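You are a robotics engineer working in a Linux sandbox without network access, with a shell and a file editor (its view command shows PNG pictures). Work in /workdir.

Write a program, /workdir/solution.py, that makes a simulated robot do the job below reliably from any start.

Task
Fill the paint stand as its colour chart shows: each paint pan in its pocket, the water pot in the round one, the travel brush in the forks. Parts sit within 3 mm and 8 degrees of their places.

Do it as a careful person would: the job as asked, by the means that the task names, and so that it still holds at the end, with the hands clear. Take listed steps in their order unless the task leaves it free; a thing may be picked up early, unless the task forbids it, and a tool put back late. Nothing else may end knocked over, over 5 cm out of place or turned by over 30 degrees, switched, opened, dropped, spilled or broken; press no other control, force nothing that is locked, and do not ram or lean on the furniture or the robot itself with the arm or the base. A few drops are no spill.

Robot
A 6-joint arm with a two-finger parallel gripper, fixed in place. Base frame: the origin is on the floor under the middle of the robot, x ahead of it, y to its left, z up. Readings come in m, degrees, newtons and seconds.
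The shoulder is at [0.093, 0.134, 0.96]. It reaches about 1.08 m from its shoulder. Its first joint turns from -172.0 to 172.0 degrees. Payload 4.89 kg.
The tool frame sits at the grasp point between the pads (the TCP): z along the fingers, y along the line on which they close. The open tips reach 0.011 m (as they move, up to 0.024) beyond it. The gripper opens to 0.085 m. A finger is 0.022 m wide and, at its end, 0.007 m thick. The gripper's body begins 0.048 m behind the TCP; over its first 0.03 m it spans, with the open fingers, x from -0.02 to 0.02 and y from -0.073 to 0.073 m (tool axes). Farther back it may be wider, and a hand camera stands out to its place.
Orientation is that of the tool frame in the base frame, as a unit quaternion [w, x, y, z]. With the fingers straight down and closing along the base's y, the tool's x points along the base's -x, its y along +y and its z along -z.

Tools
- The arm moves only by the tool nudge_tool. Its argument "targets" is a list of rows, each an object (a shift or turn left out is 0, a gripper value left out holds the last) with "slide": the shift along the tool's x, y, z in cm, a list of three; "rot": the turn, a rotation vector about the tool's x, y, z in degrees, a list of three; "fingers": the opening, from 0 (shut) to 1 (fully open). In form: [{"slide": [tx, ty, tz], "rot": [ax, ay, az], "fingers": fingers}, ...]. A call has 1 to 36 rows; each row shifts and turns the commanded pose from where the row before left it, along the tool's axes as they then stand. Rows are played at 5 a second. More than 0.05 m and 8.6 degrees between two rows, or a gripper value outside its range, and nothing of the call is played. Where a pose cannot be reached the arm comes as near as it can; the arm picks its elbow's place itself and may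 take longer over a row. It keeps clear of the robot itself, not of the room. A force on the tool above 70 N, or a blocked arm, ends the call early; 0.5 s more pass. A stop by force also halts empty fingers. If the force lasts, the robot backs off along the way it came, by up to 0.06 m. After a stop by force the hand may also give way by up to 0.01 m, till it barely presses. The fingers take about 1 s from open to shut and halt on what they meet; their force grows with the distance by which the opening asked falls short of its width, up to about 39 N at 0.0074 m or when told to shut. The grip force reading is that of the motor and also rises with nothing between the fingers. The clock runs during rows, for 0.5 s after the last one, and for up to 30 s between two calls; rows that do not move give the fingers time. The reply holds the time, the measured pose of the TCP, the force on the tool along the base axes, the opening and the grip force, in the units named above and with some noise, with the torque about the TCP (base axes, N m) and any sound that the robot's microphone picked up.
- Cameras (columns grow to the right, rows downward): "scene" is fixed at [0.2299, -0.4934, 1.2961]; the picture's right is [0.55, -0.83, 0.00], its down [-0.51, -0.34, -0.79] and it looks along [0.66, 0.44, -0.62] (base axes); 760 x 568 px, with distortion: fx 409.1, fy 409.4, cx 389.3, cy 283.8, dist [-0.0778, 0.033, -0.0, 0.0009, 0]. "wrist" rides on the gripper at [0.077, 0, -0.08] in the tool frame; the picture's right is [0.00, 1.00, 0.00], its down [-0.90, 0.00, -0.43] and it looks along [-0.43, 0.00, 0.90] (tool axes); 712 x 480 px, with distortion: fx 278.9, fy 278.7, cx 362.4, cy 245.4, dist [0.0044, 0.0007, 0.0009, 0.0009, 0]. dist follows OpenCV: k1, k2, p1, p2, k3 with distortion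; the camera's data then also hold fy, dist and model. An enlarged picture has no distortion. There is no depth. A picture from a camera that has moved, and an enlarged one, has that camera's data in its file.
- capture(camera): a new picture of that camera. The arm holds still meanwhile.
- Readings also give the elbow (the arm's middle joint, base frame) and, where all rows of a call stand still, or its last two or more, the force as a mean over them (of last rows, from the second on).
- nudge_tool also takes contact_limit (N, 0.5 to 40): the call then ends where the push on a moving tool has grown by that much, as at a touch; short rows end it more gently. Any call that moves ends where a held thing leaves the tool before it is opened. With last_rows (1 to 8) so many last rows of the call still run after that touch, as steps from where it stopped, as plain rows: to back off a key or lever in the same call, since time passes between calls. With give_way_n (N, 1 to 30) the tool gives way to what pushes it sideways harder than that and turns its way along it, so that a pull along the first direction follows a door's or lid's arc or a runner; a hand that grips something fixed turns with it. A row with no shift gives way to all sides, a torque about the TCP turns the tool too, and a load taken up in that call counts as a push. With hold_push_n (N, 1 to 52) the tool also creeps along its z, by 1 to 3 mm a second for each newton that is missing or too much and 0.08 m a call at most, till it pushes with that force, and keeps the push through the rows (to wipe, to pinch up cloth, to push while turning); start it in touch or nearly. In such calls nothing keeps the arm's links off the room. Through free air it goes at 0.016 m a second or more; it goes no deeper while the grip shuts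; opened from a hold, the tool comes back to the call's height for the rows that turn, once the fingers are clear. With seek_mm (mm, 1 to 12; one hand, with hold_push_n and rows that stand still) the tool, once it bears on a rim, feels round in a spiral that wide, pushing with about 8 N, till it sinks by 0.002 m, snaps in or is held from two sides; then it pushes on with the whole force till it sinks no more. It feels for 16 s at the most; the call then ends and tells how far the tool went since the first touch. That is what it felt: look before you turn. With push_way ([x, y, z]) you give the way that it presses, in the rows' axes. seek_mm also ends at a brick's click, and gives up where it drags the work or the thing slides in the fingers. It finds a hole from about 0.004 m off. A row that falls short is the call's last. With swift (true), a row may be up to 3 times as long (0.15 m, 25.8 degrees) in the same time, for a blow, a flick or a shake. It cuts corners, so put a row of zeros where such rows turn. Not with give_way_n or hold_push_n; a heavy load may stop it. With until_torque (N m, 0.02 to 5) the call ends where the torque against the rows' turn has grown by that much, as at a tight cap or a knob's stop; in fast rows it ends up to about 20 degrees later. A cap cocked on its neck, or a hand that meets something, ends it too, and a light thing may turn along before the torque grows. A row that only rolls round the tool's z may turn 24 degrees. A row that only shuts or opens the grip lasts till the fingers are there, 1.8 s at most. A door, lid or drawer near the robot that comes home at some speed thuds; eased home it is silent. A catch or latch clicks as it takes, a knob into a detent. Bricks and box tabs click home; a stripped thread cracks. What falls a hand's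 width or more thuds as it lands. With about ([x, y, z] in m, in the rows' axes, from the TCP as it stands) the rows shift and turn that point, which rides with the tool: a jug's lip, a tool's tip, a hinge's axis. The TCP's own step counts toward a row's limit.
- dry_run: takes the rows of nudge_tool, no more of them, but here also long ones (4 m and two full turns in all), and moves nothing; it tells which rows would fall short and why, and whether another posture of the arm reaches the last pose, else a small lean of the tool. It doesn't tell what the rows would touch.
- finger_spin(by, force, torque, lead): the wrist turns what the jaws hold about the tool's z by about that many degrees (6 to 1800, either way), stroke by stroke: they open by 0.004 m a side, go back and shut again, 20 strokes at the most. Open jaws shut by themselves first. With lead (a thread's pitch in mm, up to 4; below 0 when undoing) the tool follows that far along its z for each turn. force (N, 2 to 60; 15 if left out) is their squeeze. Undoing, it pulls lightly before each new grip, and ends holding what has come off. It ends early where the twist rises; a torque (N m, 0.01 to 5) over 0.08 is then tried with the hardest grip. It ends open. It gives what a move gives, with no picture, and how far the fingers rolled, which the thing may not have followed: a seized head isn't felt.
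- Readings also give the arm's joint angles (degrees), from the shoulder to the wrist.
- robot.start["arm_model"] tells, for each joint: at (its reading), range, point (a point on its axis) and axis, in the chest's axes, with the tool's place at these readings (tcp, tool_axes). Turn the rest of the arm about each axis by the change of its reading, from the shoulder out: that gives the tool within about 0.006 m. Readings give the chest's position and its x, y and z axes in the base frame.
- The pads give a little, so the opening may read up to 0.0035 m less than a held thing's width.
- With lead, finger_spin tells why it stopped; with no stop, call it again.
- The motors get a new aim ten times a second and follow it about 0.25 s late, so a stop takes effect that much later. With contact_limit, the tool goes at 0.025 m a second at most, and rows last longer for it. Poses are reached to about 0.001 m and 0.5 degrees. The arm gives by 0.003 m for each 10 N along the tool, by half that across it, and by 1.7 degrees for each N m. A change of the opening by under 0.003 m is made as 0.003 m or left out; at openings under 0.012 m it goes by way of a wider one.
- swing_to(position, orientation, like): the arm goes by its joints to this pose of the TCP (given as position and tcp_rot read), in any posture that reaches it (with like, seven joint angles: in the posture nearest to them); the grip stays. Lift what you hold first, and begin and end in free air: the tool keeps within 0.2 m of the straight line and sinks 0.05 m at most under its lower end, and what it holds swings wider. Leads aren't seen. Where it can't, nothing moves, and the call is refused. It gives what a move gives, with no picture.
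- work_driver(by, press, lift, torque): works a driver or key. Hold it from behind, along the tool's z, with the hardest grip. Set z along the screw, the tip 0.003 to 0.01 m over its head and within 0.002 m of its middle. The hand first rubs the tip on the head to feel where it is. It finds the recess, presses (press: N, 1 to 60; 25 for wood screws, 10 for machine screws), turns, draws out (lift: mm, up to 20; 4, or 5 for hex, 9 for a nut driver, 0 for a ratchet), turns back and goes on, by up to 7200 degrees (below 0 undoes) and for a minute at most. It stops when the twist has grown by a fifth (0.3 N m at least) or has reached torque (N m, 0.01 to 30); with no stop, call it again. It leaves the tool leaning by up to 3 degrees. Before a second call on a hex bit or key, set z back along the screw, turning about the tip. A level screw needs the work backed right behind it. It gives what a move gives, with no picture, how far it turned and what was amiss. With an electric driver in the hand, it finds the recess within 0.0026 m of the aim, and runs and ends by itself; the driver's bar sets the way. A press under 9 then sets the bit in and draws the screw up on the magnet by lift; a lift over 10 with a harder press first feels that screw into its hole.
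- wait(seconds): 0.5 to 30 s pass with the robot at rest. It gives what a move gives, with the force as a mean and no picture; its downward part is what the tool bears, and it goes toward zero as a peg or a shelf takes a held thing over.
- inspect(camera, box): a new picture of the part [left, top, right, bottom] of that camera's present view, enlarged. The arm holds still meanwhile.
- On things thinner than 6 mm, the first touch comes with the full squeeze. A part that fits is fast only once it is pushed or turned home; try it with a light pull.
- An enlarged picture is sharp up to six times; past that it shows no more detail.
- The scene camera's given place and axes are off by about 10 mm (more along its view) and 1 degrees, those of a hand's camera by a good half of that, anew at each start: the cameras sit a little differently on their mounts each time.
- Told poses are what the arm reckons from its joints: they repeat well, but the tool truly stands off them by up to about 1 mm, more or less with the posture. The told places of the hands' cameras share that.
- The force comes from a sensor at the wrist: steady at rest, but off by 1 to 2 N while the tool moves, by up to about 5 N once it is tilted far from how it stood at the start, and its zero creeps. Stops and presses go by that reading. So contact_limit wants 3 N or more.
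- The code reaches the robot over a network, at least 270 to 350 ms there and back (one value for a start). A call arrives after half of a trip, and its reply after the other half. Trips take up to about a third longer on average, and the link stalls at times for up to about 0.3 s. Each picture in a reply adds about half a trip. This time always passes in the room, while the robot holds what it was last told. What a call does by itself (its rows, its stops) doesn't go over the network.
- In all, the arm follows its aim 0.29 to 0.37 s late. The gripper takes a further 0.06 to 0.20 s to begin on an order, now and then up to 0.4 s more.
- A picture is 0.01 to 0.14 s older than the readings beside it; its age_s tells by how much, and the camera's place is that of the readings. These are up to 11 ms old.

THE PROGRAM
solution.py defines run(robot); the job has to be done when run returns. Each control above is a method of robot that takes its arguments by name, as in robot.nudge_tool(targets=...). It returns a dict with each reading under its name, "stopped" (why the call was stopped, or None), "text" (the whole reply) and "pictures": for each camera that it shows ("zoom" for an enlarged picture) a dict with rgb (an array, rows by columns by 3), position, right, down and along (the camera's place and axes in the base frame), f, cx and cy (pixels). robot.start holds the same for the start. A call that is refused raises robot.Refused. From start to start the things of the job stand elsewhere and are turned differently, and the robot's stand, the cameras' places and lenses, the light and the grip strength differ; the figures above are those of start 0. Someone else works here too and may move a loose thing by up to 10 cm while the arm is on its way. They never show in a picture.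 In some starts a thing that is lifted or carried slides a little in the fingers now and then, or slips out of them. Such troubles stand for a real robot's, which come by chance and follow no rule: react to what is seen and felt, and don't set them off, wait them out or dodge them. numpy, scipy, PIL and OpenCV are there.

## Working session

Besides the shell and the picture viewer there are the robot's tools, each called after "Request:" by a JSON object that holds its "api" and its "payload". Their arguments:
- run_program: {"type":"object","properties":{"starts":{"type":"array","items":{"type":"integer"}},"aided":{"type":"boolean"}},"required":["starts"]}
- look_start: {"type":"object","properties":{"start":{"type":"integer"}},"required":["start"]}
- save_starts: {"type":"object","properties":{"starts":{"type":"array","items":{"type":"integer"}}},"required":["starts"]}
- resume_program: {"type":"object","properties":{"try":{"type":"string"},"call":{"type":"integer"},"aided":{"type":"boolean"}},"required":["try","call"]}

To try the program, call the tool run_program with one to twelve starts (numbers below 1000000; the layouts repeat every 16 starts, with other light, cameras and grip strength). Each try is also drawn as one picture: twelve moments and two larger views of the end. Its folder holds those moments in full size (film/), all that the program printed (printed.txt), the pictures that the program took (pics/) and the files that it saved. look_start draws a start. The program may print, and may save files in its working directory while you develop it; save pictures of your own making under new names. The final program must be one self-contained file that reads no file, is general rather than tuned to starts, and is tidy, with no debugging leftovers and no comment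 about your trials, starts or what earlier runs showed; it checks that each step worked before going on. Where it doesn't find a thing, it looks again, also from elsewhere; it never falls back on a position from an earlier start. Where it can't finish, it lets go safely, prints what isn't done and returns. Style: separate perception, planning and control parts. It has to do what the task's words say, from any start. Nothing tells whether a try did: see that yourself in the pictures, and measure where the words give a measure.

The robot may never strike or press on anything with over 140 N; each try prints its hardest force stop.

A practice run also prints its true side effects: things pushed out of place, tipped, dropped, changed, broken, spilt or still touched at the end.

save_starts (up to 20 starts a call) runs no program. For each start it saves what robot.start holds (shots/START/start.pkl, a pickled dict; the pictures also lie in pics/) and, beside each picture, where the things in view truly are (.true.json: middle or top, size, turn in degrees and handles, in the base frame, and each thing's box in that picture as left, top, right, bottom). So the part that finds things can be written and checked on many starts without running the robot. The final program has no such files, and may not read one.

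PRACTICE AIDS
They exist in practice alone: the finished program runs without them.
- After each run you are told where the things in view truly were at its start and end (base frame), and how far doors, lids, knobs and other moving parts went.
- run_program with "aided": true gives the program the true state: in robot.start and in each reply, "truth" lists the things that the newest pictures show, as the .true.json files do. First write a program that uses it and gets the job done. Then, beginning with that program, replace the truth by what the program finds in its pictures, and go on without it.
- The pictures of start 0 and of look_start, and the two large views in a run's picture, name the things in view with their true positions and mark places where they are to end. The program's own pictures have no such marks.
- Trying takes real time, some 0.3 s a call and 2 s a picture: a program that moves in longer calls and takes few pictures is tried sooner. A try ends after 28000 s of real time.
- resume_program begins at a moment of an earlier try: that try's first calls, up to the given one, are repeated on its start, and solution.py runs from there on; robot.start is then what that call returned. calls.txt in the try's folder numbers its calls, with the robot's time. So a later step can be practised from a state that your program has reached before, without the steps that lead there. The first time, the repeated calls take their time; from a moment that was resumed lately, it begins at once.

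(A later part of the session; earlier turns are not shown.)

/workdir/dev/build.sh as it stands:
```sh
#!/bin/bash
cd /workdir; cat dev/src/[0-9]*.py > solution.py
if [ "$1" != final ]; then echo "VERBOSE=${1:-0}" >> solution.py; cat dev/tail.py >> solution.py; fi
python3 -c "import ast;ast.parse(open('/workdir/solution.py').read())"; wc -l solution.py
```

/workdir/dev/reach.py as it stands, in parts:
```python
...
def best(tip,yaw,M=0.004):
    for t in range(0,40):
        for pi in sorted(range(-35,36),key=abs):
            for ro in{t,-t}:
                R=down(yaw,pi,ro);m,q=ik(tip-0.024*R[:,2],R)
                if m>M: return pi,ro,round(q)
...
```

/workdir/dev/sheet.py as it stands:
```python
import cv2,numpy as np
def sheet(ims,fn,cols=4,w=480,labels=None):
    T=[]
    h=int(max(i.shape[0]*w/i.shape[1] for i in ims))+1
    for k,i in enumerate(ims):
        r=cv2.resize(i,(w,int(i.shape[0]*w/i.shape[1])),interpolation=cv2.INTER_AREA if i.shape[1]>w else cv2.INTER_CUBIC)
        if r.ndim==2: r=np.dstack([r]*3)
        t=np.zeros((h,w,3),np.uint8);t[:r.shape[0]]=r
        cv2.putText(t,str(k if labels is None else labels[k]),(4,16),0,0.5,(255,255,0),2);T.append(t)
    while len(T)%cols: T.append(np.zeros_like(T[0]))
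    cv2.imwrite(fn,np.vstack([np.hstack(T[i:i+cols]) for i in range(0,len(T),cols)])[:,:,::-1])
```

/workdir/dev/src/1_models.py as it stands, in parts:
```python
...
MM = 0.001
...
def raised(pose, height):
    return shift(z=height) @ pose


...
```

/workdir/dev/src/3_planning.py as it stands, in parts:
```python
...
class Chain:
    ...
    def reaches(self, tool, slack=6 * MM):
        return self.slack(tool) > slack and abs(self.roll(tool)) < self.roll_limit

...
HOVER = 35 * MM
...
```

```bash
cd /workdir; cat dev/src/3_planning.py
```

```text
# =============================================================================
# Planning
# =============================================================================

class Chain:
    """What the arm can reach, from the model that the robot gives of itself."""

    def __init__(self, start):
        model = start["arm_model"]
        points, axes = np.array(model["point"]), np.array(model["axis"])
        side = axes[1]
        upper, fore = (np.linalg.norm(np.cross(b - a, side)) for a, b in (points[[1, 3]], points[[3, 4]]))
        self.base = np.array(start["chest position"]) + points[0] + points[1, 2] * Z
        self.offset = (points[5] - points[0]) @ side
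        self.forward = abs((points[6] - points[5]) @ axes[5])
        self.hand = (np.array(model["tcp"]) - points[5]) @ axes[6]
        self.stretch = upper + fore
        self.roll_limit = model["range"][6][1] - 2.0

    def wrist(self, position, direction):
        """The reach left over, and the tool's x at the middle of the last joint's range."""
        centre = position - self.hand * direction - self.base
        swing = np.arctan2(centre[1], centre[0]) - np.arcsin(min(self.offset / np.hypot(*centre[:2]), 1))
        side = np.array([-np.sin(swing), np.cos(swing), 0])
        outward = unit(np.cross(direction, side))
        return self.stretch - np.linalg.norm(centre - self.forward * outward - self.offset * side), -outward

    def slack(self, tool):
        return self.wrist(tool[:3, 3], tool[:3, 2])[0]

    def roll(self, tool):
        """The angle of the last joint."""
        middle = self.wrist(tool[:3, 3], tool[:3, 2])[1]
        return np.arctan2(tool[:3, 0] @ np.cross(tool[:3, 2], middle), tool[:3, 0] @ middle) / DEG

    def reaches(self, tool, slack=6 * MM):
        return self.slack(tool) > slack and abs(self.roll(tool)) < self.roll_limit

    def tool_at(self, position, direction, roll):
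        middle = self.wrist(position, direction)[1]
        return frame(position, np.c_[middle, np.cross(direction, middle), direction]) @ turn(Z, roll)

    def between(self, start, goal, share):
        """A pose on the way from start to goal, on which the last joint turns evenly."""
        mixed = start + share * (goal - start)
        roll = self.roll(start) + share * (self.roll(goal) - self.roll(start))
        return self.tool_at(mixed[:3, 3], unit(mixed[:3, 2]), roll)

    def eased(self, tool, slack=8 * MM):
        """The pose itself, or with the fingers leaning outward as far as the reach asks."""
        position, direction = tool[:3, 3], tool[:3, 2]
        outward = unit((position - self.base) * (1, 1, 0))
        while self.wrist(position, direction)[0] < slack and direction @ outward < 0.7:
            direction = unit(direction + DEG * outward)
        return self.tool_at(position, direction, np.clip(self.roll(tool), -self.roll_limit, self.roll_limit))


@dataclass(eq=False)
class Part:
    name: str
    shape: type
    seat: np.ndarray                # its place in the stand's frame
    shade: np.ndarray = None
    pose: np.ndarray = None         # None while it is not known where it is
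    seated: bool = False


class Scene:
    """What is known of the things on the table."""

    def __init__(self, stand, shades):
        self.stand = stand
        self.table = stand[2, 3] - Stand.THICK
        self.boards, self.rests = [], []
        sunk = shift(z=-Stand.POCKET_DEPTH)
        self.parts = [Part(f"pan {k % 5 + 1} of the {('back', 'front')[k // 5]} row", Pan, pocket @ sunk, shade)
                      for k, (pocket, shade) in enumerate(zip(Stand.POCKETS, shades))]
        self.parts += [Part("the water pot", Pot, Stand.ROUND_POCKET @ sunk),
                       Part("the travel brush", Brush, Stand.BRUSH_SEAT)]

    def move_stand(self, stand):
        for part in self.parts:
            if part.seated:
                part.pose = stand @ inverse(self.stand) @ part.pose
        self.stand = stand

    def chart(self):
        return Stand.CHART_SOLID.moved(self.stand)

    def slabs(self):
        return [Stand.BASE_SOLID.moved(self.stand)] + [Board.SOLID.moved(board) for board in self.boards]

    def obstacles(self, without=()):
        table = Solid(shift(z=self.table - 0.1), np.array([3, 3, 0.1]))
        forks = [fork.moved(self.stand) for fork in Stand.FORK_SOLIDS]
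        parts = [part.shape.SOLID.moved(part.pose) for part in self.parts
                 if part.pose is not None and part not in without]
        return [table, self.chart()] + self.slabs() + forks + self.rests + parts

    def surface(self, point):
        """The height of the table, board or stand's base under a point."""
        for slab in self.slabs():
            local = apply(inverse(slab.pose), point)
            if np.all(np.abs(local[:2]) < slab.half[:2]):
                return apply(slab.pose, (local[0], local[1], slab.half[2]))[2]
        return self.table

    def rest_heights(self, shape, pose):
        surface = self.surface(pose[:3, 3])
        if shape is Brush:
            return [surface + Brush.RADIUS] + [surface + Brush.REST_HEIGHT] * int(surface > self.table)
        sunk = [part.seat for part in self.parts if part.shape is shape
                and np.linalg.norm((self.stand @ part.seat - pose)[:2, 3]) < 5 * MM]
        return [surface] + [(self.stand @ seat)[2, 3] for seat in sunk]

    def seat_error(self, part, pose):
        """How far a pose is from the part's place: the shift in the stand's axes, and the angle."""
        local = inverse(self.stand @ part.seat) @ pose
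        angle = angle_between(local[:3, 0], X) if part.shape is Brush else angle_between(local[:3, 2], Z)
        if part.shape is Pan:
            angle = max(angle, 90 - abs(90 - angle_between(local[:3, 1], Y)))
        return local[:3, 3], angle


def clearance(tools, opening, solids, load=None, enough=0.03):
    """The least room between the solids and the hand (with its load) at any of the poses."""
    points, extra = Hand.skin(round(opening, 3))
    if load is not None:
        carried = load.skin(5 * MM)
        points, extra = np.vstack([points, carried]), np.r_[extra, np.zeros(len(carried))]
    points, extra = np.vstack([apply(tool, points) for tool in tools]), np.tile(extra, len(tools))
    least = enough
    for solid in solids:
        corners = solid.corners()
        near = np.all((points > corners.min(axis=0) - enough) & (points < corners.max(axis=0) + enough), axis=1)
        if near.any():
            least = min(least, np.min(solid.distance(points[near]) - extra[near]))
    return least


def route(chain, start, goal, opening, solids, load=None):
    """Waypoints to a goal: up, across at the lowest height that is clear, and down."""
    count = int(distance(start, goal) / 0.02 + abs(chain.roll(goal) - chain.roll(start)) / 10) + 2
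    lowest = max(start[2, 3], goal[2, 3])
    for height in lowest + np.arange(0, 0.2, 0.012):
        ends = [chain.eased(raised(end, height - end[2, 3])) if height > end[2, 3] + MM else end
                for end in (start, goal)]
        way = [chain.between(*ends, share) for share in np.linspace(0, 1, count)]
        wanted = min(10 * MM, max(clearance(ends, opening, solids, load), 2 * MM))
        if clearance(way, opening, solids, load) >= wanted:
            break
    return ends + [goal]


# --- where to look from ------------------------------------------------------

def viewpoint(chain, mount, target, direction, roll, away):
    """A tool pose from which the camera has a target in the clear part of its picture."""
    sight = mount[:3, 3] + away * unit(mount[:3, :3] @ (0, -0.3, 1))
    tool = frame(target)
    for _ in range(3):
        tool = chain.tool_at(tool[:3, 3], direction, roll)
        tool[:3, 3] = target - tool[:3, :3] @ sight
    return tool


def overhead_viewpoint(chain, mount, target, away, roll=0.0):
    """The most upright viewpoint within reach."""
    outward = unit((target - chain.base) * (1, 1, 0))
    for lean in np.arange(0, 45, 2) * DEG:
        tool = viewpoint(chain, mount, target, np.sin(lean) * outward - np.cos(lean) * Z, roll, away)
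        if chain.reaches(tool, 12 * MM):
            return tool
    return None


def calibration_viewpoints(chain, mount, stand, count=6):
    """Viewpoints of the stand that between them pin down the camera's mount best."""
    leans = [-Z] + [apply(turn(Z, around) @ turn(Y, lean), -Z)
                    for lean in (12, 24) for around in range(0, 360, 45)]
    candidates = []
    for direction, roll in itertools.product(leans, range(-150, 151, 50)):
        tool = viewpoint(chain, mount, apply(stand, 0.015 * Y), direction, roll, 0.27)
        camera = inverse(stand) @ tool @ mount
        if (chain.reaches(tool, 15 * MM) and unit(apply(inverse(Stand.CHART), camera[:3, 3]))[2] > 0.1
                and clearance([tool], Hand.WIDEST, [Stand.CHART_SOLID.moved(stand)], enough=0.04) > 0.03):
            rotation = camera[:3, :3]
            lever = np.cross(camera[:3, 3], rotation.T).T
            slopes = np.c_[np.block([[rotation, lever], [np.zeros((3, 3)), rotation]]), -np.eye(6)]
            slopes /= spread_of(0.2, 0.2, 0.3, 0.15, 0.15, 0.1)[:, None]
            candidates.append((tool, slopes.T @ slopes))
    chosen, known = [], np.diag(1 / np.tile(spread_of(10, 10, 10, 2, 2, 2), 2) ** 2)
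    while candidates and len(chosen) < count:
        doubt = [np.diag(np.linalg.inv(known + gain))[[0, 1, 2, 6, 7, 8]].sum() for _, gain in candidates]
        tool, gain = candidates.pop(int(np.argmin(doubt)))
        chosen.append(tool)
        known = known + gain
    return sorted(chosen, key=chain.roll)


# --- how to hold the parts ---------------------------------------------------

HOVER = 35 * MM


@dataclass
class Grip:
    """The ways to hold one shape, in its own frame."""
    width: float            # between the pads
    tips: float             # height of the finger tips
    headings: tuple         # of the camera's side of the hand
    slides: tuple           # along the pads
    rolls: tuple            # leans of the hand across the pads that do no harm
    turns: tuple            # about its upright, which leave the part as it was
    sinks: float            # how far it goes down between first touch and seat


GRIPS = {Pan: Grip(Pan.WIDTH, 7 * MM, (90, -90), (0, 3 * MM, -3 * MM), (0, 2, -2, 4, -4), (0, 180),
                   Stand.POCKET_DEPTH),
         Pot: Grip(2 * Pot.RADIUS, 15 * MM, range(0, 360, 20), (0,), (0,), range(0, 360, 20),
                   Stand.POCKET_DEPTH),
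         Brush: Grip(2 * Brush.RADIUS, -7 * MM, (0, 180), (0,), (0, 4, -4, 8, -8, 13, -13, 18, -18), (0,),
                     8 * MM)}
PITCHES = (0, -3, 3, -6, 6, -10, 10, -15, 15)


@dataclass
class Hold:
    """A way to hold a part: where the finger tips are on it, and how the hand leans."""
    grip: Grip
    heading: float
    slide: float
    pitch: float

    def tool(self, part_pose, roll=0.0):
        tips = shift(z=self.grip.tips) @ pointing_down(self.heading) @ shift(x=self.slide)
        axis = shift(z=min(self.grip.tips, 0))
        lean = turn(Y, self.pitch) @ axis @ turn(X, roll) @ inverse(axis)
        return part_pose @ tips @ lean @ shift(z=-Hand.reach(self.grip.width))

    def cost(self):
        return 0.25 * abs(self.pitch) + 0.15 * abs(self.slide) / MM


@dataclass
class Stop:
    """One end of a transfer: the pose of the part there, and how the hand meets it."""
    cost: float
    pose: np.ndarray
    roll: float
    opening: float


def best_stop(chain, hold, poses, gaps, solids, rolls):
    """The cheapest way to have the hand at one of the poses of a part, or None."""
    best = None
    for roll, gap, pose in itertools.product(rolls, gaps, poses):
        tool, opening = hold.tool(pose, roll), hold.grip.width + gap
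        cost = abs(roll) * (1.0 if hold.grip.tips > 0 else 0.2) + 0.3 * (gaps[0] - gap) / MM
        if (best and cost >= best.cost) or not chain.reaches(tool) \\
                or not chain.reaches(raised(tool, HOVER / 2), 3 * MM):
            continue
        cost += abs(chain.roll(tool)) / 300
        if best and cost >= best.cost:
            continue
        room = clearance([raised(tool, up) for up in (0, 12 * MM, 24 * MM, HOVER)], opening, solids,
                         enough=8 * MM)
        cost += 1.2 * max(4.5 - room / MM, 0)
        if room > 0.7 * MM and (best is None or cost < best.cost):
            best = Stop(cost, pose, roll, opening)
    return best


def seat_stop(chain, scene, part, hold, stand=None):
    """How to bring a held part into its seat; the seats are spaced to let the fingers in."""
    stand = scene.stand if stand is None else stand
    solids = [solid.moved(stand) for solid in [Stand.CHART_SOLID] + Stand.FORK_SOLIDS]
    seats = [stand @ part.seat @ turn(Z, angle) for angle in hold.grip.turns]
    return best_stop(chain, hold, seats, (5 * MM,), solids, hold.grip.rolls if part.shape is Brush else (0,))


def plan_transfer(chain, scene, part):
    """The hold and the pick with which a part gets to its seat most easily, or None."""
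    grip = GRIPS[part.shape]
    solids = [solid for solid in scene.obstacles(without=[part])
              if solid.corners()[:, 2].max() > part.pose[2, 3] + grip.tips - 2 * MM]
    best, least = None, np.inf
    for pitch, slide in itertools.product(PITCHES, grip.slides):
        holds = [Hold(grip, heading, slide, pitch) for heading in grip.headings]
        for hold in holds:
            if hold.cost() >= least:
                break
            if hold is holds[0] or len(grip.turns) == 1:
                place = seat_stop(chain, scene, part, hold)
            if place is None or hold.cost() + place.cost >= least:
                continue
            pick = best_stop(chain, hold, [part.pose], (10 * MM, 7 * MM, 5 * MM), solids, grip.rolls)
            if pick and hold.cost() + place.cost + pick.cost < least:
                best, least = (hold, pick), hold.cost() + place.cost + pick.cost
    return best
```

```bash
cd /workdir; cat dev/src/4_control.py dev/src/5_job.py; cat dev/tail.py dev/off.py dev/t3.py
```

```text
# =============================================================================
# Control
# =============================================================================

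class Setback(Exception):
    """A step did not work; what it was for can be tried again."""


class Slipped(Setback):
    """The held part has left the fingers."""


def tool_pose(reading):
    w, x, y, z = reading["tcp_rot"]
    return frame(reading["position"], Rotation.from_quat([x, y, z, w]).as_matrix())


class Arm:
    """Moves the tool and the fingers, and takes pictures with the hand camera."""
    ROW_TIME, MOST_ROWS, MOST_TURN = 0.2, 36, 7.0

    def __init__(self, robot):
        self.robot = robot
        self.chain = Chain(robot.start)
        self.reading = robot.start
        self.pose = tool_pose(robot.start)
        self.lens = robot.start["pictures"]["wrist"]
        self.told_mounts = [inverse(self.pose) @ camera_pose(self.lens)]
        self.mount_error = np.eye(4)
        self.held_width = None

    @property
    def opening(self):
        return self.reading["gripper_width"]

    @property
    def told_mount(self):
        mean = np.mean(self.told_mounts, axis=0)
        return frame(mean[:3, 3], Rotation.from_matrix(mean[:3, :3]).as_matrix())

    @property
    def mount(self):
        return self.told_mount @ self.mount_error

    def play(self, rows, **options):
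        """One call of the arm. Returns whether all of its rows were played."""
        self.reading = self.robot.nudge_tool(targets=rows, **options)
        cut_short = bool(self.reading["stopped"]) or "out of reach" in self.reading["text"]
        if cut_short:
            self.pose = tool_pose(self.reading)
        if self.held_width and self.opening < self.held_width - 2 * MM:
            self.held_width = None
            raise Slipped("it slipped out of the fingers")
        return not cut_short

    def steps_to(self, start, goal, speed):
        """The poses of the rows of one leg, which begins and ends gently if it is fast."""
        turning = np.linalg.norm(rotation_between(start, goal))
        turning = max(turning, abs(self.chain.roll(goal) - self.chain.roll(start))) + 30 * distance(start, goal)
        count = int(np.ceil(max(distance(start, goal) / (speed * self.ROW_TIME), turning / self.MOST_TURN)))
        paces = np.ones(count) if speed < 0.04 or count < 2 else np.r_[0.4, np.ones(count - 1), 0.6, 0.25]
        return [self.chain.between(start, goal, share) for share in np.cumsum(paces) / paces.sum()]

    def follow(self, waypoints, speed=0.2, guard=None, settle=0):
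        """Goes through the waypoints; with a guard, only until that much force is met.

        Returns whether the last one was reached."""
        poses = [self.pose]
        for goal in waypoints:
            if distance(poses[-1], goal) > 0.02 * MM or np.abs(rotation_between(poses[-1], goal)).max() > 0.02:
                poses += self.steps_to(poses[-1], goal, speed)
        poses += [poses[-1]] * settle
        options = {"contact_limit": guard} if guard else {}
        for first in range(0, len(poses) - 1, self.MOST_ROWS):
            chunk = poses[first:first + self.MOST_ROWS + 1]
            rows = [{"slide": (100 * apply(inverse(a), b[:3, 3])).tolist(), "rot": rotation_between(a, b).tolist()}
                    for a, b in zip(chunk, chunk[1:])]
            self.pose = chunk[-1]
            if not self.play(rows, **options):
                return False
        return True

    def open_to(self, opening):
        self.held_width = None
        self.play([{"fingers": float(min(opening / Hand.WIDEST, 1))}, {}])

    def grasp(self, width):
        """Closes on something of this width. Returns whether that is what the fingers met."""
        self.open_to(max(width - 7 * MM, 0))
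        if width - 4 * MM < self.opening < width + 1.5 * MM:
            self.held_width = self.opening
        return self.held_width is not None

    def look(self, points=None, margin=10):
        """A picture enlarged so that it just holds the points; without points, all of it."""
        size = np.array(self.lens["rgb"].shape[1::-1])
        middle, half = size / 2, size / 2
        if points is not None:
            local = apply(inverse(self.pose @ self.mount), points)
            pixels = self.lens["f"] * local[:, :2] / np.maximum(local[:, 2:], 0.02)
            pixels = np.clip(pixels + (self.lens["cx"], self.lens["cy"]), 0, size)
            half = half * np.clip(np.max((np.ptp(pixels, axis=0) + 2 * margin) / size), 1 / 5.5, 1)
            middle = np.clip((pixels.min(axis=0) + pixels.max(axis=0)) / 2, half, size - half)
        box = [int(round(edge)) for edge in np.r_[middle - half, middle + half]]
        picture = self.robot.inspect(camera="wrist", box=box)["pictures"]["zoom"]
        self.told_mounts.append(inverse(tool_pose(self.reading)) @ camera_pose(picture))
        self.pose = camera_pose(picture) @ inverse(self.told_mount)
        return View(picture, self.pose, self.opening, self.mount_error)


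# =============================================================================
# The job
# =============================================================================

BENCH_HEIGHTS = (0.77, 0.73, 0.81)      # at which the stand is sought
LOOKOUTS = [(0.74, -0.04), (0.70, 0.25), (0.70, -0.33), (0.55, 0.0), (0.84, 0.0)]
LOOKOUT_HEIGHT = 1.11


class Job:
    def __init__(self, robot):
        self.arm = Arm(robot)
        self.chain = self.arm.chain
        self.scene = None
        self.load = None                # the held part's solid, in the tool frame

    # --- getting about -------------------------------------------------------

    def travel(self, goal, speed=0.2, settle=1, without=()):
        solids = self.scene.obstacles(without) if self.scene else []
        waypoints = route(self.chain, self.arm.pose, goal, self.arm.opening, solids, self.load)
        if not self.arm.follow(waypoints, speed, settle=settle):
            raise Setback("the arm was stopped on its way")

    def rise(self, height):
        self.arm.follow([self.chain.eased(raised(self.arm.pose, height))], speed=0.08, settle=1)

    def look_down_on(self, target, radius, away=0.25, roll=0.0):
        tool = overhead_viewpoint(self.chain, self.arm.mount, target, away, roll)
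        if tool is None:
            return None
        self.travel(tool)
        return self.arm.look(patch(frame(target), 2 * radius, 2 * radius, 3), margin=0)

    # --- finding things ------------------------------------------------------

    def find_stand(self):
        """Finds the stand, calibrates the camera on it and reads the chart."""
        self.arm.open_to(Hand.WIDEST)
        for x, y in LOOKOUTS:
            self.travel(self.chain.eased(self.chain.tool_at(np.array([x, y, LOOKOUT_HEIGHT]), -Z, 0)))
            overview = self.arm.look()
            for height in BENCH_HEIGHTS:
                stand = find_stand(overview, [height])
                if stand is not None and self.study_stand(stand):
                    overview.pose = overview.told @ self.arm.mount_error
                    return overview
        raise Setback("the paint stand was not found")

    def study_stand(self, stand):
        self.scene = Scene(stand, [None] * len(Stand.POCKETS))
        views, stands = [], []
        for tool in calibration_viewpoints(self.chain, self.arm.mount, stand):
            self.travel(tool, settle=2)
            views.append(self.arm.look(self.stand_extent(), margin=20))
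            stands.append(find_stand(views[-1], [stand[2, 3]]))
            if stands[-1] is None:
                del views[-1], stands[-1]
        if len(views) < 4:
            return False
        fit = calibrate(views, stands)
        shades = read_chart(views, fit.pose)
        if fit.support < 0.8 or any(shade is None for shade in shades):
            return False
        self.arm.mount_error = inverse(views[0].told) @ views[0].pose
        self.scene = Scene(fit.pose, shades)
        return True

    def stand_extent(self):
        swatches = [apply(Stand.CHART @ swatch, 0.016 * Y) for swatch in Stand.SWATCHES]
        return apply(self.scene.stand, np.vstack([Stand.BASE_SOLID.corners(), swatches]))

    def track_stand(self, view, held=None):
        """Updates the stand's pose from a view. Returns whether it was seen there."""
        scene = self.scene
        screens = [part.shape.SOLID.moved(part.pose) for part in scene.parts if part.pose is not None]
        screens += [self.load.moved(view.tool)] if self.load else []
        fit = fit_outline([view], Stand.outline, scene.stand, spread_of(2, 2, 0.3, 0.15, 0.15, 1),
                          narrowing(2.5, 0.5), screens)
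        if fit.support > 0.7:
            scene.move_stand(fit.pose)
        return fit.support > 0.7

    def observe(self, view, shapes=(Pan, Pot, Brush), around=None, radius=0.3, low=False):
        """Updates the poses of the parts that a view shows, and returns those parts."""
        scene, seen = self.scene, []
        for shape in shapes:
            height = scene.table + (0 if low else Board.THICK)
            height += (Brush.RADIUS if low else Brush.REST_HEIGHT) if shape is Brush else 0
            sightings = find_parts(view, shape, height, lambda pose: scene.rest_heights(shape, pose),
                                   [scene.chart()], around, radius)
            parts = [part for part in scene.parts if part.shape is shape]
            mismatch = np.array([[np.linalg.norm(s.shade - part.shade) if shape is Pan else 0.3 * (1 - s.support)
                                  for s in sightings] for part in parts]).reshape(len(parts), -1)
            for i, k in zip(*linear_sum_assignment(np.minimum(mismatch, 0.3))):
                if mismatch[i, k] < 0.3:
                    self.note(parts[i], sightings[k].pose)
                    seen.append(parts[i])
        return seen

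    def note(self, part, pose):
        offset, angle = self.scene.seat_error(part, pose)
        part.pose = pose
        part.seated = np.linalg.norm(offset) < 1.8 * MM and angle < 4

    def survey(self, overview):
        scene = self.scene
        scene.boards = find_boards(overview, scene.table + Board.THICK, [scene.chart()])
        for board in list(scene.boards):
            self.look_at_board(board[:3, 3])
        brush = scene.parts[-1]
        if brush.pose is not None and not brush.seated:
            scene.rests = [rest.moved(brush.pose) for rest in Brush.REST_SOLIDS]

    def look_at_board(self, middle):
        scene = self.scene
        view = self.look_down_on(middle, 0.115)
        if view:
            for board in find_boards(view, scene.table + Board.THICK, [scene.chart()]):
                scene.boards = [b for b in scene.boards if distance(b, board) > 0.14] + [board]
            self.observe(view)

    def search(self, part, near):
        """Looks for a part: first near a point, then all round the stand."""
        scene = self.scene
        part.pose, part.seated = None, False
        self.arm.open_to(Hand.WIDEST)
        spots = [scene.stand[:3, 3] + (x, y, 0) for x in (-0.08, 0.08) for y in np.arange(-2, 3) * 0.2]
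        spots = [near] + sorted(spots, key=lambda spot: np.linalg.norm(spot - near))
        for spot in spots:
            view = self.look_down_on(np.r_[spot[:2], scene.table + Board.THICK], 0.125, away=0.27)
            if view and (part in self.observe(view) or part in self.observe(view, [part.shape], low=True)):
                return
        raise Setback("it was not found")

    # --- one part ------------------------------------------------------------

    def pick(self, part):
        """Takes a part from where it is, and returns the hold."""
        for _ in range(4):
            plan = plan_transfer(self.chain, self.scene, part)
            if plan is None:
                raise Setback("there is no room or reach to take it")
            hold, stop = plan
            expected = part.pose
            self.arm.open_to(stop.opening)
            self.travel(self.chain.eased(raised(hold.tool(expected, stop.roll), HOVER), 3 * MM))
            middle = apply(expected, part.shape.SOLID.pose[:3, 3])
            view = self.arm.look(patch(frame(middle), 0.11, 0.11, 3), margin=0)
            low = self.scene.surface(middle) < self.scene.table + Board.THICK / 2
            if part not in self.observe(view, [part.shape], middle, 0.1, low):
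                self.rise(0.05)
                self.search(part, middle)
                continue
            part.pose = min((part.pose @ turn(Z, angle) for angle in hold.grip.turns),
                            key=lambda pose: angle_between(pose[:3, 0], expected[:3, 0]))
            if distance(part.pose, expected) < 2.5 * MM and angle_between(part.pose[:3, 0], expected[:3, 0]) < 4:
                break
        else:
            raise Setback("it does not stay where it was seen")
        tool = hold.tool(part.pose, stop.roll)
        self.arm.follow([self.chain.eased(raised(tool, HOVER - 8 * MM), 3 * MM)], speed=0.05)
        if not self.arm.follow([tool], speed=0.025, guard=5, settle=1):
            raise Setback("the fingers met something on the way down")
        if not self.arm.grasp(hold.grip.width):
            self.arm.open_to(stop.opening)
            raise Setback("the fingers did not close on it")
        held = inverse(hold.tool(np.eye(4), stop.roll if part.shape is Brush else 0))
        self.load, part.pose, part.seated = part.shape.SOLID.moved(held), None, False
        return hold, held

    def place(self, part, hold, held):
        """Puts the held part into its seat and lets go."""
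        scene, arm = self.scene, self.arm
        stop = seat_stop(self.chain, scene, part, hold)
        seat = inverse(scene.stand) @ stop.pose
        above = hold.grip.sinks + 11 * MM
        self.rise(HOVER)
        self.travel(raised(hold.tool(stop.pose, stop.roll), above), speed=0.15, settle=3)
        for attempt in range(4):
            close = arm.look(self.load.moved(arm.pose).corners(), margin=14)
            pose = see_in_hand(close, part.shape, arm.pose @ held)
            if pose is None:
                raise Setback("it is not seen between the fingers")
            held = inverse(arm.pose) @ pose
            self.load = part.shape.SOLID.moved(held)
            if not self.track_stand(arm.look(apply(scene.stand @ seat, Stand.BASE_SOLID.corners() * 0.75))):
                raise Setback("the stand is not where it was")
            target = scene.stand @ seat
            if part.shape is Brush:
                target = target @ turn(X, stop.roll * np.cos(hold.heading * DEG)
                                       - rotation_between(pointing_down(hold.heading), inverse(held))[0]
                                       * np.cos(hold.heading * DEG))
            tool = target @ inverse(held)
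            arm.follow([raised(tool, above - 2 * MM), raised(tool, hold.grip.sinks + 2 * MM)], speed=0.03, settle=1)
            arm.follow([raised(tool, -1.5 * MM)], speed=0.006, guard=4)
            left = (tool_pose(arm.reading) - tool)[2, 3]
            print("   left", round(left / MM, 2), arm.reading["force"], arm.reading["stopped"])
            if left < 2 * MM:
                break
            arm.follow([raised(tool, above)], speed=0.03, settle=3)
        else:
            raise Setback("it does not go in")
        arm.open_to(stop.opening)
        self.load = None
        self.rise(HOVER)
        view = arm.look(apply(target, Stand.BASE_SOLID.corners() * 0.6))
        self.track_stand(view)
        sighting = SEE[part.shape](view, scene.stand @ seat, spread_of(2, 2, 0, 0, 0, 3), narrowing(1.5))
        if sighting:
            self.note(part, sighting.pose)
        if not part.seated:
            raise Setback("it does not sit in its place")

    def fit(self, part):
        near = self.scene.stand[:3, 3]
        for _ in range(4):
            try:
                if part.pose is None:
                    self.search(part, near)
                if not part.seated:
                    self.place(part, *self.pick(part))
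                print("placed", part.name)
                return
            except Setback as setback:
                print(f"{part.name}: {setback}")
                near = self.arm.pose[:3, 3]
                if self.arm.held_width:
                    raise
                self.load = None
                self.rise(HOVER)

    def run(self):
        self.survey(self.find_stand())
        for part in self.scene.parts:
            self.fit(part)
        self.rise(0.12)


def run(robot):
    Job(robot).run()


# ---- development logging ----
import pickle as _pk, time as _tm, traceback as _tb
_LOG=[];_T={}
def _r(v,k=1): return np.round(np.asarray(v,float),k).tolist()
def _sh(p): return f"{_r(p[:3,3]*1e3)} yaw {bearing(p[:3,0]):.1f} tilt {angle_between(p[:3,2],Z):.1f}"
class _Spy:
    def __init__(s,r): s.r=r;s.start=r.start;s.Refused=r.Refused;s.n=0
    def __getattr__(s,k):
        def f(**kw):
            o=getattr(s.r,k)(**kw);s.n+=1
            if 'time' in o:_T['t']=o['time']
            _T['n']=s.n
            if o.get('truth') and k=='inspect': _T['truth']=o['truth']
            if o.get('stopped') or 'out of reach' in o['text'] or 'sound' in o['text'] or 'heard' in o['text']:
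                print(f'   [{s.n}]',k,'stopped:',o.get('stopped'),[l for l in o['text'].split('\n') if not l.startswith(('time','position','tcp_rot','torque','joint','elbow','chest','finger_f','mean f','force'))])
            return o
        return f
def _wrap(owner,name,after):
    old=getattr(owner,name) if not isinstance(owner,dict) else owner[name]
    def new(*a,**k):
        r=old(*a,**k);after(r,*a,**k);return r
    if isinstance(owner,dict): owner[name]=new
    else: setattr(owner,name,new)
_N=[0]
def _look(v,arm,*a,**k):
    v.index=len(_LOG)
    _LOG.append(dict(call=_T.get('n'),t=_T.get('t'),focal=v.focal,centre=v.centre,told=v.told,tool=v.tool,opening=v.opening,err=arm.mount_error,truth=_T.get('truth'),notes=[],
        scene=_snap()))
_JOB=[]
def _snap():
    j=_JOB[0]
    if not j.scene: return None
    return dict(stand=j.scene.stand,table=j.scene.table,boards=list(j.scene.boards),parts=[dict(name=p.name,shape=p.shape.__name__,shade=p.shade,pose=p.pose,seated=p.seated) for p in j.scene.parts])
_wrap(Arm,'look',_look)
def _hand(r,view,shape,exp,*a,**k):
    _LOG[view.index]['notes'].append(('hand',shape.__name__,exp,r))
    if r is not None:
        ax=frame(exp[:3,3],view.tool[:3,:3]);d=inverse(ax)@r@inverse(exp)@ax
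        print(f'   [{_T["n"]}] v{view.index} in hand',_r(d[:3,3]*1e3,2),_r(rotation_between(np.eye(4),d)))
_wrap(globals(),'see_in_hand',_hand)
def _cal(r,views,stands): 
    e=inverse(views[0].told)@views[0].pose
    print('calibrated',len(views),'sup',round(r.support,2),_sh(r.pose),'mount',_r(e[:3,3]*1e3),_r(rotation_between(np.eye(4),e),2))
_wrap(globals(),'calibrate',_cal)
_ms=Scene.move_stand
def _ms2(s,st):
    d=inverse(s.stand)@st
    if _T.get('verbose') or np.abs(d[:3,3]).max()>.6e-3: print(f'   [{_T["n"]}] stand step',_r(d[:3,3]*1e3,2),_r(rotation_between(np.eye(4),d),2))
    _ms(s,st)
Scene.move_stand=_ms2
def _pl(r,chain,scene,part,*a,**k):
    print(f'[{_T["n"]}] t={_T["t"]} {part.name}',_sh(part.pose),None if r is None else f'hd {r[0].heading} slide {r[0].slide*1e3:.0f} pitch {r[0].pitch} roll {r[1].roll} open {r[1].opening*1e3:.0f} cost {r[1].cost:.1f}')
_wrap(globals(),'plan_transfer',_pl)
def _note(r,job,part,pose,*a,**k):
    o,a=job.scene.seat_error(part,pose)
    if np.linalg.norm(o)<.012 and _T.get('last')!=(part.name,part.seated): print('   seat',part.name,_r(o*1e3),round(a,1),part.seated);_T['last']=(part.name,part.seated)
_wrap(Job,'note',_note)
_wrap(Job,'__init__',lambda r,j,*a:_JOB.append(j))
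_run=run
def run(robot):
    import sys,io
    _T['verbose']=VERBOSE
    t0=_tm.time();out=sys.stdout;sys.stdout=open('log.txt','w',buffering=1)
    try: _run(_Spy(robot))
    except Exception: _tb.print_exc(file=sys.stdout);print('CRASH',file=out)
    finally:
        _pk.dump(_LOG,open('log.pkl','wb'));sys.stdout=out
        j=_JOB[0];print('seated',sum(p.seated for p in j.scene.parts) if j.scene else None,'real s',int(_tm.time()-t0),'pics',len(_LOG))
"""offline helpers"""
import sys,glob,pickle,json,time,numpy as np,cv2
sys.path.insert(0,'/workdir/dev')
from sheet import sheet
src=''.join(open(f).read() for f in sorted(glob.glob('/workdir/dev/src/[0-9]*.py')))
import types
S=types.ModuleType('S');sys.modules['S']=S;exec(compile(src,'sol','exec'),S.__dict__)
globals().update({k:v for k,v in S.__dict__.items() if not k.startswith('__')})
NOM=frame((0.077,0,-0.08),np.array([[0,1,0],[-0.9028,0,-0.4301],[-0.4301,0,0.9028]]).T)
def mkview(pic,opening=0.085,err=np.eye(4)): return View(pic,camera_pose(pic)@inverse(NOM),opening,err)
def draw(view,items,k=1):
    im=cv2.resize(view.image.astype(np.uint8),None,fx=k,fy=k,interpolation=cv2.INTER_CUBIC)
    for pts,col in items:
        for p in (view.project(pts)+.5)*k-.5:
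            if np.abs(p).max()<5000: cv2.circle(im,tuple(np.round(p*16).astype(int)),14,col,-1,cv2.LINE_AA,4)
    return im
def opts(view,fn,pose): return apply(pose,fn(apply(inverse(pose),view.eye)).points)
def show(p): return np.round(p[:3,3],4).tolist(),round(bearing(p[:3,0]),1),round(angle_between(p[:3,2],Z),1)
from off import *
for s in (1,4,10,7):
    st=pickle.load(open(f'/workdir/shots/{s}/start.pkl','rb'));ch=Chain(st)
    T={x['name']:x for x in json.load(open(f'/workdir/shots/{s}/pics/000_scene.true.json'))['things']}
    if s==1: print(vars(ch),ch.roll(tool_pose(st)),st['joint angles'])
    stand=frame(np.r_[T['paint stand']['centre'][:2],.768])@turn(Z,T['paint stand']['yaw'])@shift(y=-.014)
    sc=Scene(stand,[None]*10)
    for p,n in zip(sc.parts,'yellow red purple teal brown orange pink blue green black'.split()):
        t=T[n+' paint pan'];p.pose=frame(np.r_[t['centre'][:2],.766])@turn(Z,t['yaw'])
    t=T['water pot'];sc.parts[10].pose=frame(np.r_[t['centre'][:2],.766])
    t=T['travel brush'];sc.parts[11].pose=frame(np.r_[t['centre'][:2],.7825])@turn(Z,t['yaw'])@shift(x=-.019)
    t0=time.time();V=calibration_viewpoints(ch,NOM,stand);print(s,[(round(ch.roll(v)),round(angle_between(v[:3,2],-Z))) for v in V],round(time.time()-t0,1))
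    out=[]
    for p in sc.parts:
        t0=time.time();r=plan_transfer(ch,sc,p)
        out.append(None if r is None else (r[0].heading,r[0].slide*1e3,r[0].pitch,r[1].roll,round(r[1].opening*1e3),round(float(r[1].cost),1),round(time.time()-t0,1)))
    print(out)
```

```bash
cd /workdir; python3 - <<'E'
p='dev/src/3_planning.py';s=open(p).read()
s=s.replace("""        if (best and cost >= best.cost) or not chain.reaches(tool) \\\\
                or not chain.reaches(raised(tool, HOVER / 2), 3 * MM):
""","""        if ((best and cost >= best.cost) or not chain.reaches(tool)
                or not chain.reaches(raised(tool, HOVER / 2), 3 * MM)):
""")
open(p,'w').write(s)
E
dev/build.sh 1; cd dev; time python3 t3.py
```

```text
1485 solution.py
{'base': array([0.06  , 0.    , 0.9599]), 'offset': np.float64(0.13398443), 'forward': np.float64(0.09997019999999998), 'hand': np.float64(0.24211036999999996), 'stretch': np.float64(0.8169818427214557), 'roll_limit': 173.0} -36.50329449754819 [-36.5, -18.8, 0.0, 118.1, 99.3, 90.0, -36.5]
1 [(-150, 24), (-50, 24), (0, 24), (0, 24), (100, 24), (150, 24)] 0.1
[(-90, 0.0, -3, 0, 29, 0.0, 0.0), (90, 0.0, -3, 0, 29, 0.3, 0.0), (-90, 0.0, -3, 0, 29, 0.1, 0.0), (-90, 0.0, -3, 0, 29, 0.2, 0.0), (-90, 0.0, -3, 0, 29, 0.1, 0.0), (90, 0.0, 0, 0, 29, 0.2, 0.0), (-90, 0.0, 0, 0, 29, 0.1, 0.0), (90, 0.0, 0, 0, 29, 0.0, 0.0), (-90, 0.0, 0, 0, 29, 0.1, 0.0), (-90, -3.0, 0, 0, 29, 1.9, 0.7), (140, 0.0, 0, 0, 46, 0.0, 0.0), (0, 0.0, 0, 0, 19, 0.4, 0.0)]
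4 [(-100, 12), (-100, 24), (0, 12), (100, 24), (150, 24), (150, 24)] 0.0
[(-90, 0.0, -3, 0, 29, 4.2, 0.7), (90, 3.0, -6, 0, 29, 0.5, 0.0), (90, 3.0, -6, 0, 29, 3.6, 0.3), (-90, 3.0, -6, 0, 29, 0.1, 0.0), (-90, 3.0, -6, 0, 29, 3.9, 0.2), (-90, 0.0, 0, 0, 26, 4.8, 1.5), (-90, -3.0, 3, 0, 29, 0.0, 0.0), (90, -3.0, 3, 0, 29, 0.1, 0.0), (-90, -3.0, 3, 0, 29, 0.1, 0.0), (-90, -3.0, 3, 0, 29, 0.0, 0.0), (140, 0.0, 0, 0, 46, 0.0, 0.0), (180, 0.0, 0, 0, 19, 0.2, 0.0)]
10 [(-150, 24), (-100, 24), (-50, 24), (0, 24), (100, 24), (150, 24)] 0.0
[None, None, None, (-90, 0.0, -3, 0, 29, 0.1, 0.0), (-90, 0.0, -3, 0, 29, 0.1, 0.0), None, None, None, (-90, 3.0, 0, 0, 29, 0.1, 0.0), (-90, 0.0, 0, 0, 29, 0.0, 0.0), (140, 0.0, 0, 0, 46, 0.0, 0.0), (0, 0.0, 0, 8, 19, 2.0, 0.0)]
7 [(-150, 24), (-100, 24), (-50, 24), (50, 24), (50, 24), (100, 24)] 0.1
[(-90, 0.0, -3, 0, 29, 0.0, 0.0), (90, 0.0, -3, 0, 29, 0.0, 0.0), (90, 0.0, -3, 0, 29, 0.2, 0.0), (-90, -3.0, 15, -4, 29, 8.6, 1.6), (-90, 0.0, -3, 0, 29, 0.1, 0.0), (90, 0.0, 0, 0, 29, 0.2, 0.0), (-90, 3.0, -10, 0, 29, 0.1, 1.9), (90, 0.0, 0, 0, 29, 0.2, 0.0), (-90, 0.0, 0, 0, 29, 0.1, 0.0), (-90, 3.0, 0, 0, 24, 2.3, 0.4), (140, 0.0, 0, 0, 46, 0.0, 0.0), (0, 0.0, 0, 0, 19, 0.4, 0.0)]
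real	0m9.073s
user	0m9.093s
sys	0m0.090s
```

Request:
{"api": "run_program", "payload": {"starts": [1], "aided": true}}

```text
start 1: the program ran to its end; ended at 429 s after 208 calls; force stops 0; side effects: none; picture: runs/008_start1/film.png
truly, at the start (base frame, m): paint stand middle [0.771, -0.113, 0.813], turned -90.0 degrees; yellow paint pan middle [0.82, 0.197, 0.772], turned -82.0 degrees; orange paint pan middle [0.768, -0.399, 0.772], turned -10.0 degrees; red paint pan middle [0.727, 0.138, 0.772], turned 174.0 degrees; pink paint pan middle [0.714, -0.293, 0.772], turned -100.0 degrees; purple paint pan middle [0.82, 0.145, 0.772], turned -105.0 degrees; blue paint pan middle [0.765, 0.183, 0.772], turned 105.0 degrees; teal paint pan middle [0.774, -0.291, 0.772], turned -75.0 degrees; green paint pan middle [0.818, 0.091, 0.772], turned -65.0 degrees; brown paint pan middle [0.77, -0.347, 0.772], turned -95.0 degrees; black paint pan middle [0.774, 0.105, 0.772], turned -7.0 degrees; water pot middle [0.712, -0.389, 0.782], turned -90.0 degrees; travel brush middle [0.828, -0.346, 0.782], turned -90.0 degrees
truly, at the end (base frame, m): paint stand middle [0.771, -0.113, 0.813], turned -90.0 degrees; yellow paint pan middle [0.792, -0.025, 0.77], turned -90.0 degrees; orange paint pan middle [0.74, -0.025, 0.77], turned 90.0 degrees; red paint pan middle [0.792, -0.056, 0.77], turned 90.0 degrees; pink paint pan middle [0.74, -0.056, 0.77], turned -90.0 degrees; purple paint pan middle [0.792, -0.087, 0.77], turned -90.0 degrees; blue paint pan middle [0.739, -0.087, 0.77], turned 90.0 degrees; teal paint pan middle [0.791, -0.118, 0.77], turned -90.0 degrees; green paint pan middle [0.739, -0.118, 0.77], turned -90.0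 degrees; brown paint pan middle [0.79, -0.149, 0.77], turned -90.0 degrees; black paint pan middle [0.739, -0.149, 0.77], turned -90.0 degrees; water pot middle [0.78, -0.197, 0.78], turned -80.0 degrees; travel brush middle [0.702, -0.117, 0.785], turned -90.0 degrees; pan board middle [0.77, 0.145, 0.758], turned -90.0 degrees; brush board middle [0.77, -0.345, 0.768], turned -90.0 degrees; wood chip middle [0.978, -0.127, 0.751], turned -102.0 degrees
seated 12 real s 322 pics 59
```

```bash
cd /workdir; cat runs/008_start1/log.txt | cut -c1-260; ls runs/008_start1
```

```text
calibrated 6 sup 0.96 [756.7, -113.5, 768.8] yaw -90.3 tilt 0.2 mount [7.5, 1.1, -13.7] [0.46, -0.32, 0.16]
[19] t=58.0 pan 1 of the back row [819.3, 195.6, 766.8] yaw 98.4 tilt 0.0 hd 90 slide 0 pitch -3 roll 0 open 29 cost 0.0
   [28] v10 in hand [-0.51, 0.08, 0.46] [-0.0, -0.2, -0.0]
   [29] stand step [-0.28, 0.07, 0.13] [-0.01, 0.0, 0.03]
   [31] nudge_tool stopped: stopped in row 8: the force on the tool changed by as much as was asked; the commanded pose now lies on the row's line, as far along as the tool got ['gripper_width: 0.0189', "stopped in row 8: the force on the tool changed by as mu
   left 0.25 [-0.3, -0.2, 0.1] stopped in row 8: the force on the tool changed by as much as was asked; the commanded pose now lies on the row's line, as far along as the tool got
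   [34] stand step [-0.09, 0.39, -0.08] [-0.12, 0.01, -0.02]
   seat pan 1 of the back row [0.3, 0.1, 0.0] 0.4 True
placed pan 1 of the back row
[34] t=89.6 pan 2 of the back row [726.9, 136.7, 766.8] yaw 174.6 tilt 0.0 hd 90 slide 0 pitch -3 roll 0 open 29 cost 0.3
   [43] v14 in hand [-0.57, 0.12, 0.29] [-0.2, -1.0, 0.1]
   [44] stand step [0.19, -0.3, 0.12] [0.01, -0.01, 0.02]
   [46] nudge_tool stopped: stopped in row 8: the force on the tool changed by as much as was asked; the commanded pose now lies on the row's line, as far along as the tool got ['gripper_width: 0.0189', "stopped in row 8: the force on the tool changed by as mu
   left 0.41 [0.1, -0.2, 0.5] stopped in row 8: the force on the tool changed by as much as was asked; the commanded pose now lies on the row's line, as far along as the tool got
   [49] stand step [-0.03, 0.14, 0.03] [-0.08, 0.01, -0.0]
   seat pan 2 of the back row [0.5, 0.2, 0.0] 0.0 True
placed pan 2 of the back row
[49] t=119.2 pan 3 of the back row [819.6, 144.2, 766.8] yaw 75.1 tilt 0.0 hd 90 slide 0 pitch -3 roll 0 open 29 cost 0.1
   [58] v18 in hand [-0.08, 0.03, 0.53] [-0.1, 0.2, -0.0]
   [59] stand step [0.14, -0.53, 0.13] [0.02, -0.01, -0.0]
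   [61] nudge_tool stopped: stopped in row 8: the force on the tool changed by as much as was asked; the commanded pose now lies on the row's line, as far along as the tool got ['gripper_width: 0.0189', "stopped in row 8: the force on the tool changed by as mu
   left 0.55 [-0.3, 0.1, 0.2] stopped in row 8: the force on the tool changed by as much as was asked; the commanded pose now lies on the row's line, as far along as the tool got
   [64] stand step [-0.3, 0.42, -0.14] [-0.09, -0.06, -0.02]
   seat pan 3 of the back row [0.0, 0.3, 0.0] 0.2 True
placed pan 3 of the back row
[64] t=146.7 pan 4 of the back row [773.4, -291.6, 766.8] yaw 105.2 tilt 0.0 hd 90 slide 0 pitch -3 roll 0 open 29 cost 0.2
   [73] v22 in hand [0.13, 0.04, 0.48] [-0.0, 0.4, 0.1]
   [74] stand step [0.22, -0.43, 0.08] [0.08, 0.05, -0.0]
   [76] nudge_tool stopped: stopped in row 8: the force on the tool changed by as much as was asked; the commanded pose now lies on the row's line, as far along as the tool got ['gripper_width: 0.0189', "stopped in row 8: the force on the tool changed by as mu
   left 0.77 [1.1, -0.5, 1.2] stopped in row 8: the force on the tool changed by as much as was asked; the commanded pose now lies on the row's line, as far along as the tool got
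   [79] stand step [-0.11, 0.41, -0.19] [-0.09, 0.0, -0.02]
   seat pan 4 of the back row [0.2, -0.2, -0.0] 0.1 True
placed pan 4 of the back row
[79] t=173.6 pan 5 of the back row [769.2, -347.5, 766.8] yaw 85.1 tilt 0.0 hd 90 slide 0 pitch -3 roll 0 open 29 cost 0.1
   [88] v26 in hand [0.36, -0.04, 0.32] [-0.0, -0.3, -0.1]
   [89] stand step [0.19, -0.11, 0.18] [0.07, 0.04, -0.01]
   [91] nudge_tool stopped: stopped in row 8: the force on the tool changed by as much as was asked; the commanded pose now lies on the row's line, as far along as the tool got ['gripper_width: 0.0189', "stopped in row 8: the force on the tool changed by as mu
   left 0.36 [0.4, -0.3, 1.1] stopped in row 8: the force on the tool changed by as much as was asked; the commanded pose now lies on the row's line, as far along as the tool got
   [94] stand step [-0.21, 0.0, -0.08] [-0.09, -0.05, -0.02]
   seat pan 5 of the back row [-0.1, -0.7, 0.0] 0.2 True
placed pan 5 of the back row
[94] t=201.4 pan 1 of the front row [767.5, -399.4, 766.8] yaw 169.8 tilt 0.0 hd -90 slide 0 pitch 0 roll 0 open 29 cost 0.2
   [103] v30 in hand [0.05, -0.02, 0.51] [-0.1, 0.2, -0.1]
   [104] stand step [0.06, 0.33, 0.08] [0.12, -0.05, 0.01]
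   [106] nudge_tool stopped: stopped in row 8: the force on the tool changed by as much as was asked; the commanded pose now lies on the row's line, as far along as the tool got ['gripper_width: 0.0189', "stopped in row 8: the force on the tool changed by as m
   left 0.48 [-0.1, -0.2, 0.0] stopped in row 8: the force on the tool changed by as much as was asked; the commanded pose now lies on the row's line, as far along as the tool got
   [109] stand step [-0.24, -0.02, -0.05] [0.09, -0.01, 0.02]
pan 1 of the front row: it does not sit in its place
   seat pan 1 of the back row [0.7, -0.4, -0.0] 0.1 True
   seat pan 2 of the back row [0.7, -0.2, -0.0] 0.2 True
   seat pan 3 of the back row [0.2, -0.1, -0.0] 0.1 True
   seat pan 4 of the back row [0.5, -0.4, -0.0] 0.2 True
   seat pan 5 of the back row [0.2, -1.1, 0.0] 0.1 True
   seat pan 1 of the front row [0.6, -0.1, -0.0] 0.2 True
placed pan 1 of the front row
[113] t=240.1 pan 2 of the front row [713.7, -293.7, 766.8] yaw 80.0 tilt 0.0 hd 90 slide 0 pitch 0 roll 0 open 29 cost 0.1
   [122] v35 in hand [-0.33, 0.01, 0.51] [-0.1, -0.2, -0.0]
   [123] stand step [0.03, 0.04, 0.07] [0.07, 0.04, -0.02]
   [125] nudge_tool stopped: stopped in row 8: the force on the tool changed by as much as was asked; the commanded pose now lies on the row's line, as far along as the tool got ['gripper_width: 0.0189', "stopped in row 8: the force on the tool changed by as m
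   left 0.36 [-0.7, -0.9, 0.3] stopped in row 8: the force on the tool changed by as much as was asked; the commanded pose now lies on the row's line, as far along as the tool got
   [128] stand step [0.08, -0.08, -0.14] [0.05, 0.01, 0.0]
   seat pan 2 of the front row [0.1, 0.3, 0.0] 0.4 True
placed pan 2 of the front row
[128] t=270.1 pan 3 of the front row [764.5, 181.5, 766.8] yaw 105.2 tilt 0.0 hd 90 slide 0 pitch 0 roll 0 open 29 cost 0.0
   [137] v39 in hand [-0.1, 0.02, 0.49] [-0.1, -0.1, -0.2]
   [138] stand step [0.06, -0.16, 0.06] [-0.06, 0.14, 0.04]
   [140] nudge_tool stopped: stopped in row 8: the force on the tool changed by as much as was asked; the commanded pose now lies on the row's line, as far along as the tool got ['gripper_width: 0.0189', "stopped in row 8: the force on the tool changed by as m
   left 0.27 [0.2, 0.3, 0.7] stopped in row 8: the force on the tool changed by as much as was asked; the commanded pose now lies on the row's line, as far along as the tool got
   [143] stand step [0.04, 0.09, -0.04] [0.06, -0.01, -0.01]
   seat pan 3 of the front row [0.3, -0.2, 0.0] 0.1 True
placed pan 3 of the front row
[143] t=297.4 pan 4 of the front row [817.0, 89.9, 766.8] yaw 115.3 tilt 0.0 hd 90 slide 0 pitch 0 roll 0 open 29 cost 0.1
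   [152] v43 in hand [-0.34, -0.0, 0.39] [-0.0, -0.3, -0.2]
   [153] stand step [0.07, -0.06, -0.32] [0.09, -0.04, -0.01]
   [155] nudge_tool stopped: stopped in row 8: the force on the tool changed by as much as was asked; the commanded pose now lies on the row's line, as far along as the tool got ['gripper_width: 0.0189', "stopped in row 8: the force on the tool changed by as m
   left 0.83 [0.3, 0.1, -0.2] stopped in row 8: the force on the tool changed by as much as was asked; the commanded pose now lies on the row's line, as far along as the tool got
   [158] stand step [-0.19, -0.12, 0.02] [0.04, 0.01, 0.0]
pan 4 of the front row: it does not sit in its place
   seat pan 1 of the back row [0.5, -0.2, 0.0] 0.3 True
   seat pan 2 of the back row [0.7, -0.0, 0.0] 0.3 True
   seat pan 3 of the back row [0.1, 0.1, -0.0] 0.3 True
   seat pan 4 of the back row [0.3, -0.2, 0.0] 0.3 True
   seat pan 5 of the back row [0.0, -0.9, 0.0] 0.5 True
   seat pan 1 of the front row [0.4, 0.1, -0.0] 0.3 True
   seat pan 2 of the front row [0.1, 0.1, -0.0] 0.4 True
   seat pan 3 of the front row [0.4, -0.4, 0.0] 0.4 True
   seat pan 4 of the front row [0.2, -0.4, 0.0] 0.3 True
placed pan 4 of the front row
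[162] t=333.1 pan 5 of the front row [773.5, 103.8, 766.8] yaw 173.3 tilt 0.0 hd 90 slide 0 pitch 0 roll 0 open 29 cost 0.3
   [171] v48 in hand [-0.35, 0.01, 0.59] [-0.0, 0.4, 0.0]
   [172] stand step [0.34, 0.21, -0.19] [-0.13, -0.01, 0.0]
   [174] nudge_tool stopped: stopped in row 8: the force on the tool changed by as much as was asked; the commanded pose now lies on the row's line, as far along as the tool got ['gripper_width: 0.0189', "stopped in row 8: the force on the tool changed by as m
   left 0.92 [0.1, 0.3, 0.9] stopped in row 8: the force on the tool changed by as much as was asked; the commanded pose now lies on the row's line, as far along as the tool got
   [177] stand step [-0.1, -0.08, -0.07] [0.01, -0.03, -0.02]
   seat pan 5 of the front row [0.1, 0.4, 0.0] 0.1 True
placed pan 5 of the front row
[177] t=365.8 the water pot [711.9, -389.3, 766.8] yaw 0.0 tilt 0.0 hd 140 slide 0 pitch 0 roll 0 open 46 cost 0.0
   [186] v52 in hand [-0.89, -0.16, 1.06] [0.2, -0.5, 0.0]
   [187] stand step [-0.18, -0.35, 0.37] [-0.01, -0.09, 0.06]
   left -0.29 [-1.0, 0.2, 2.8] None
   seat the water pot [0.2, -0.1, 0.0] 0.0 True
placed the water pot
[192] t=393.6 the travel brush [827.6, -326.2, 783.3] yaw -89.9 tilt 0.0 hd 0 slide 0 pitch 0 roll 0 open 19 cost 0.4
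   [201] v56 in hand [0.46, 0.14, 0.28] [0.0, 1.1, -0.1]
   [202] stand step [0.04, 0.21, 0.95] [0.41, 0.01, -0.07]
   [204] nudge_tool stopped: stopped in row 10: the force on the tool changed by as much as was asked; the commanded pose now lies on the row's line, as far along as the tool got ['gripper_width: 0.0088', "stopped in row 10: the force on the tool changed by as
   left 1.33 [-0.3, 0.2, 0.4] stopped in row 10: the force on the tool changed by as much as was asked; the commanded pose now lies on the row's line, as far along as the tool got
   [207] stand step [0.0, -0.21, 0.1] [0.02, 0.05, 0.01]
   seat the travel brush [-0.9, 0.1, 0.0] 0.0 True
placed the travel brush
calls.txt
film
film.png
log.pkl
log.txt
pics
printed.txt
solution.py
```

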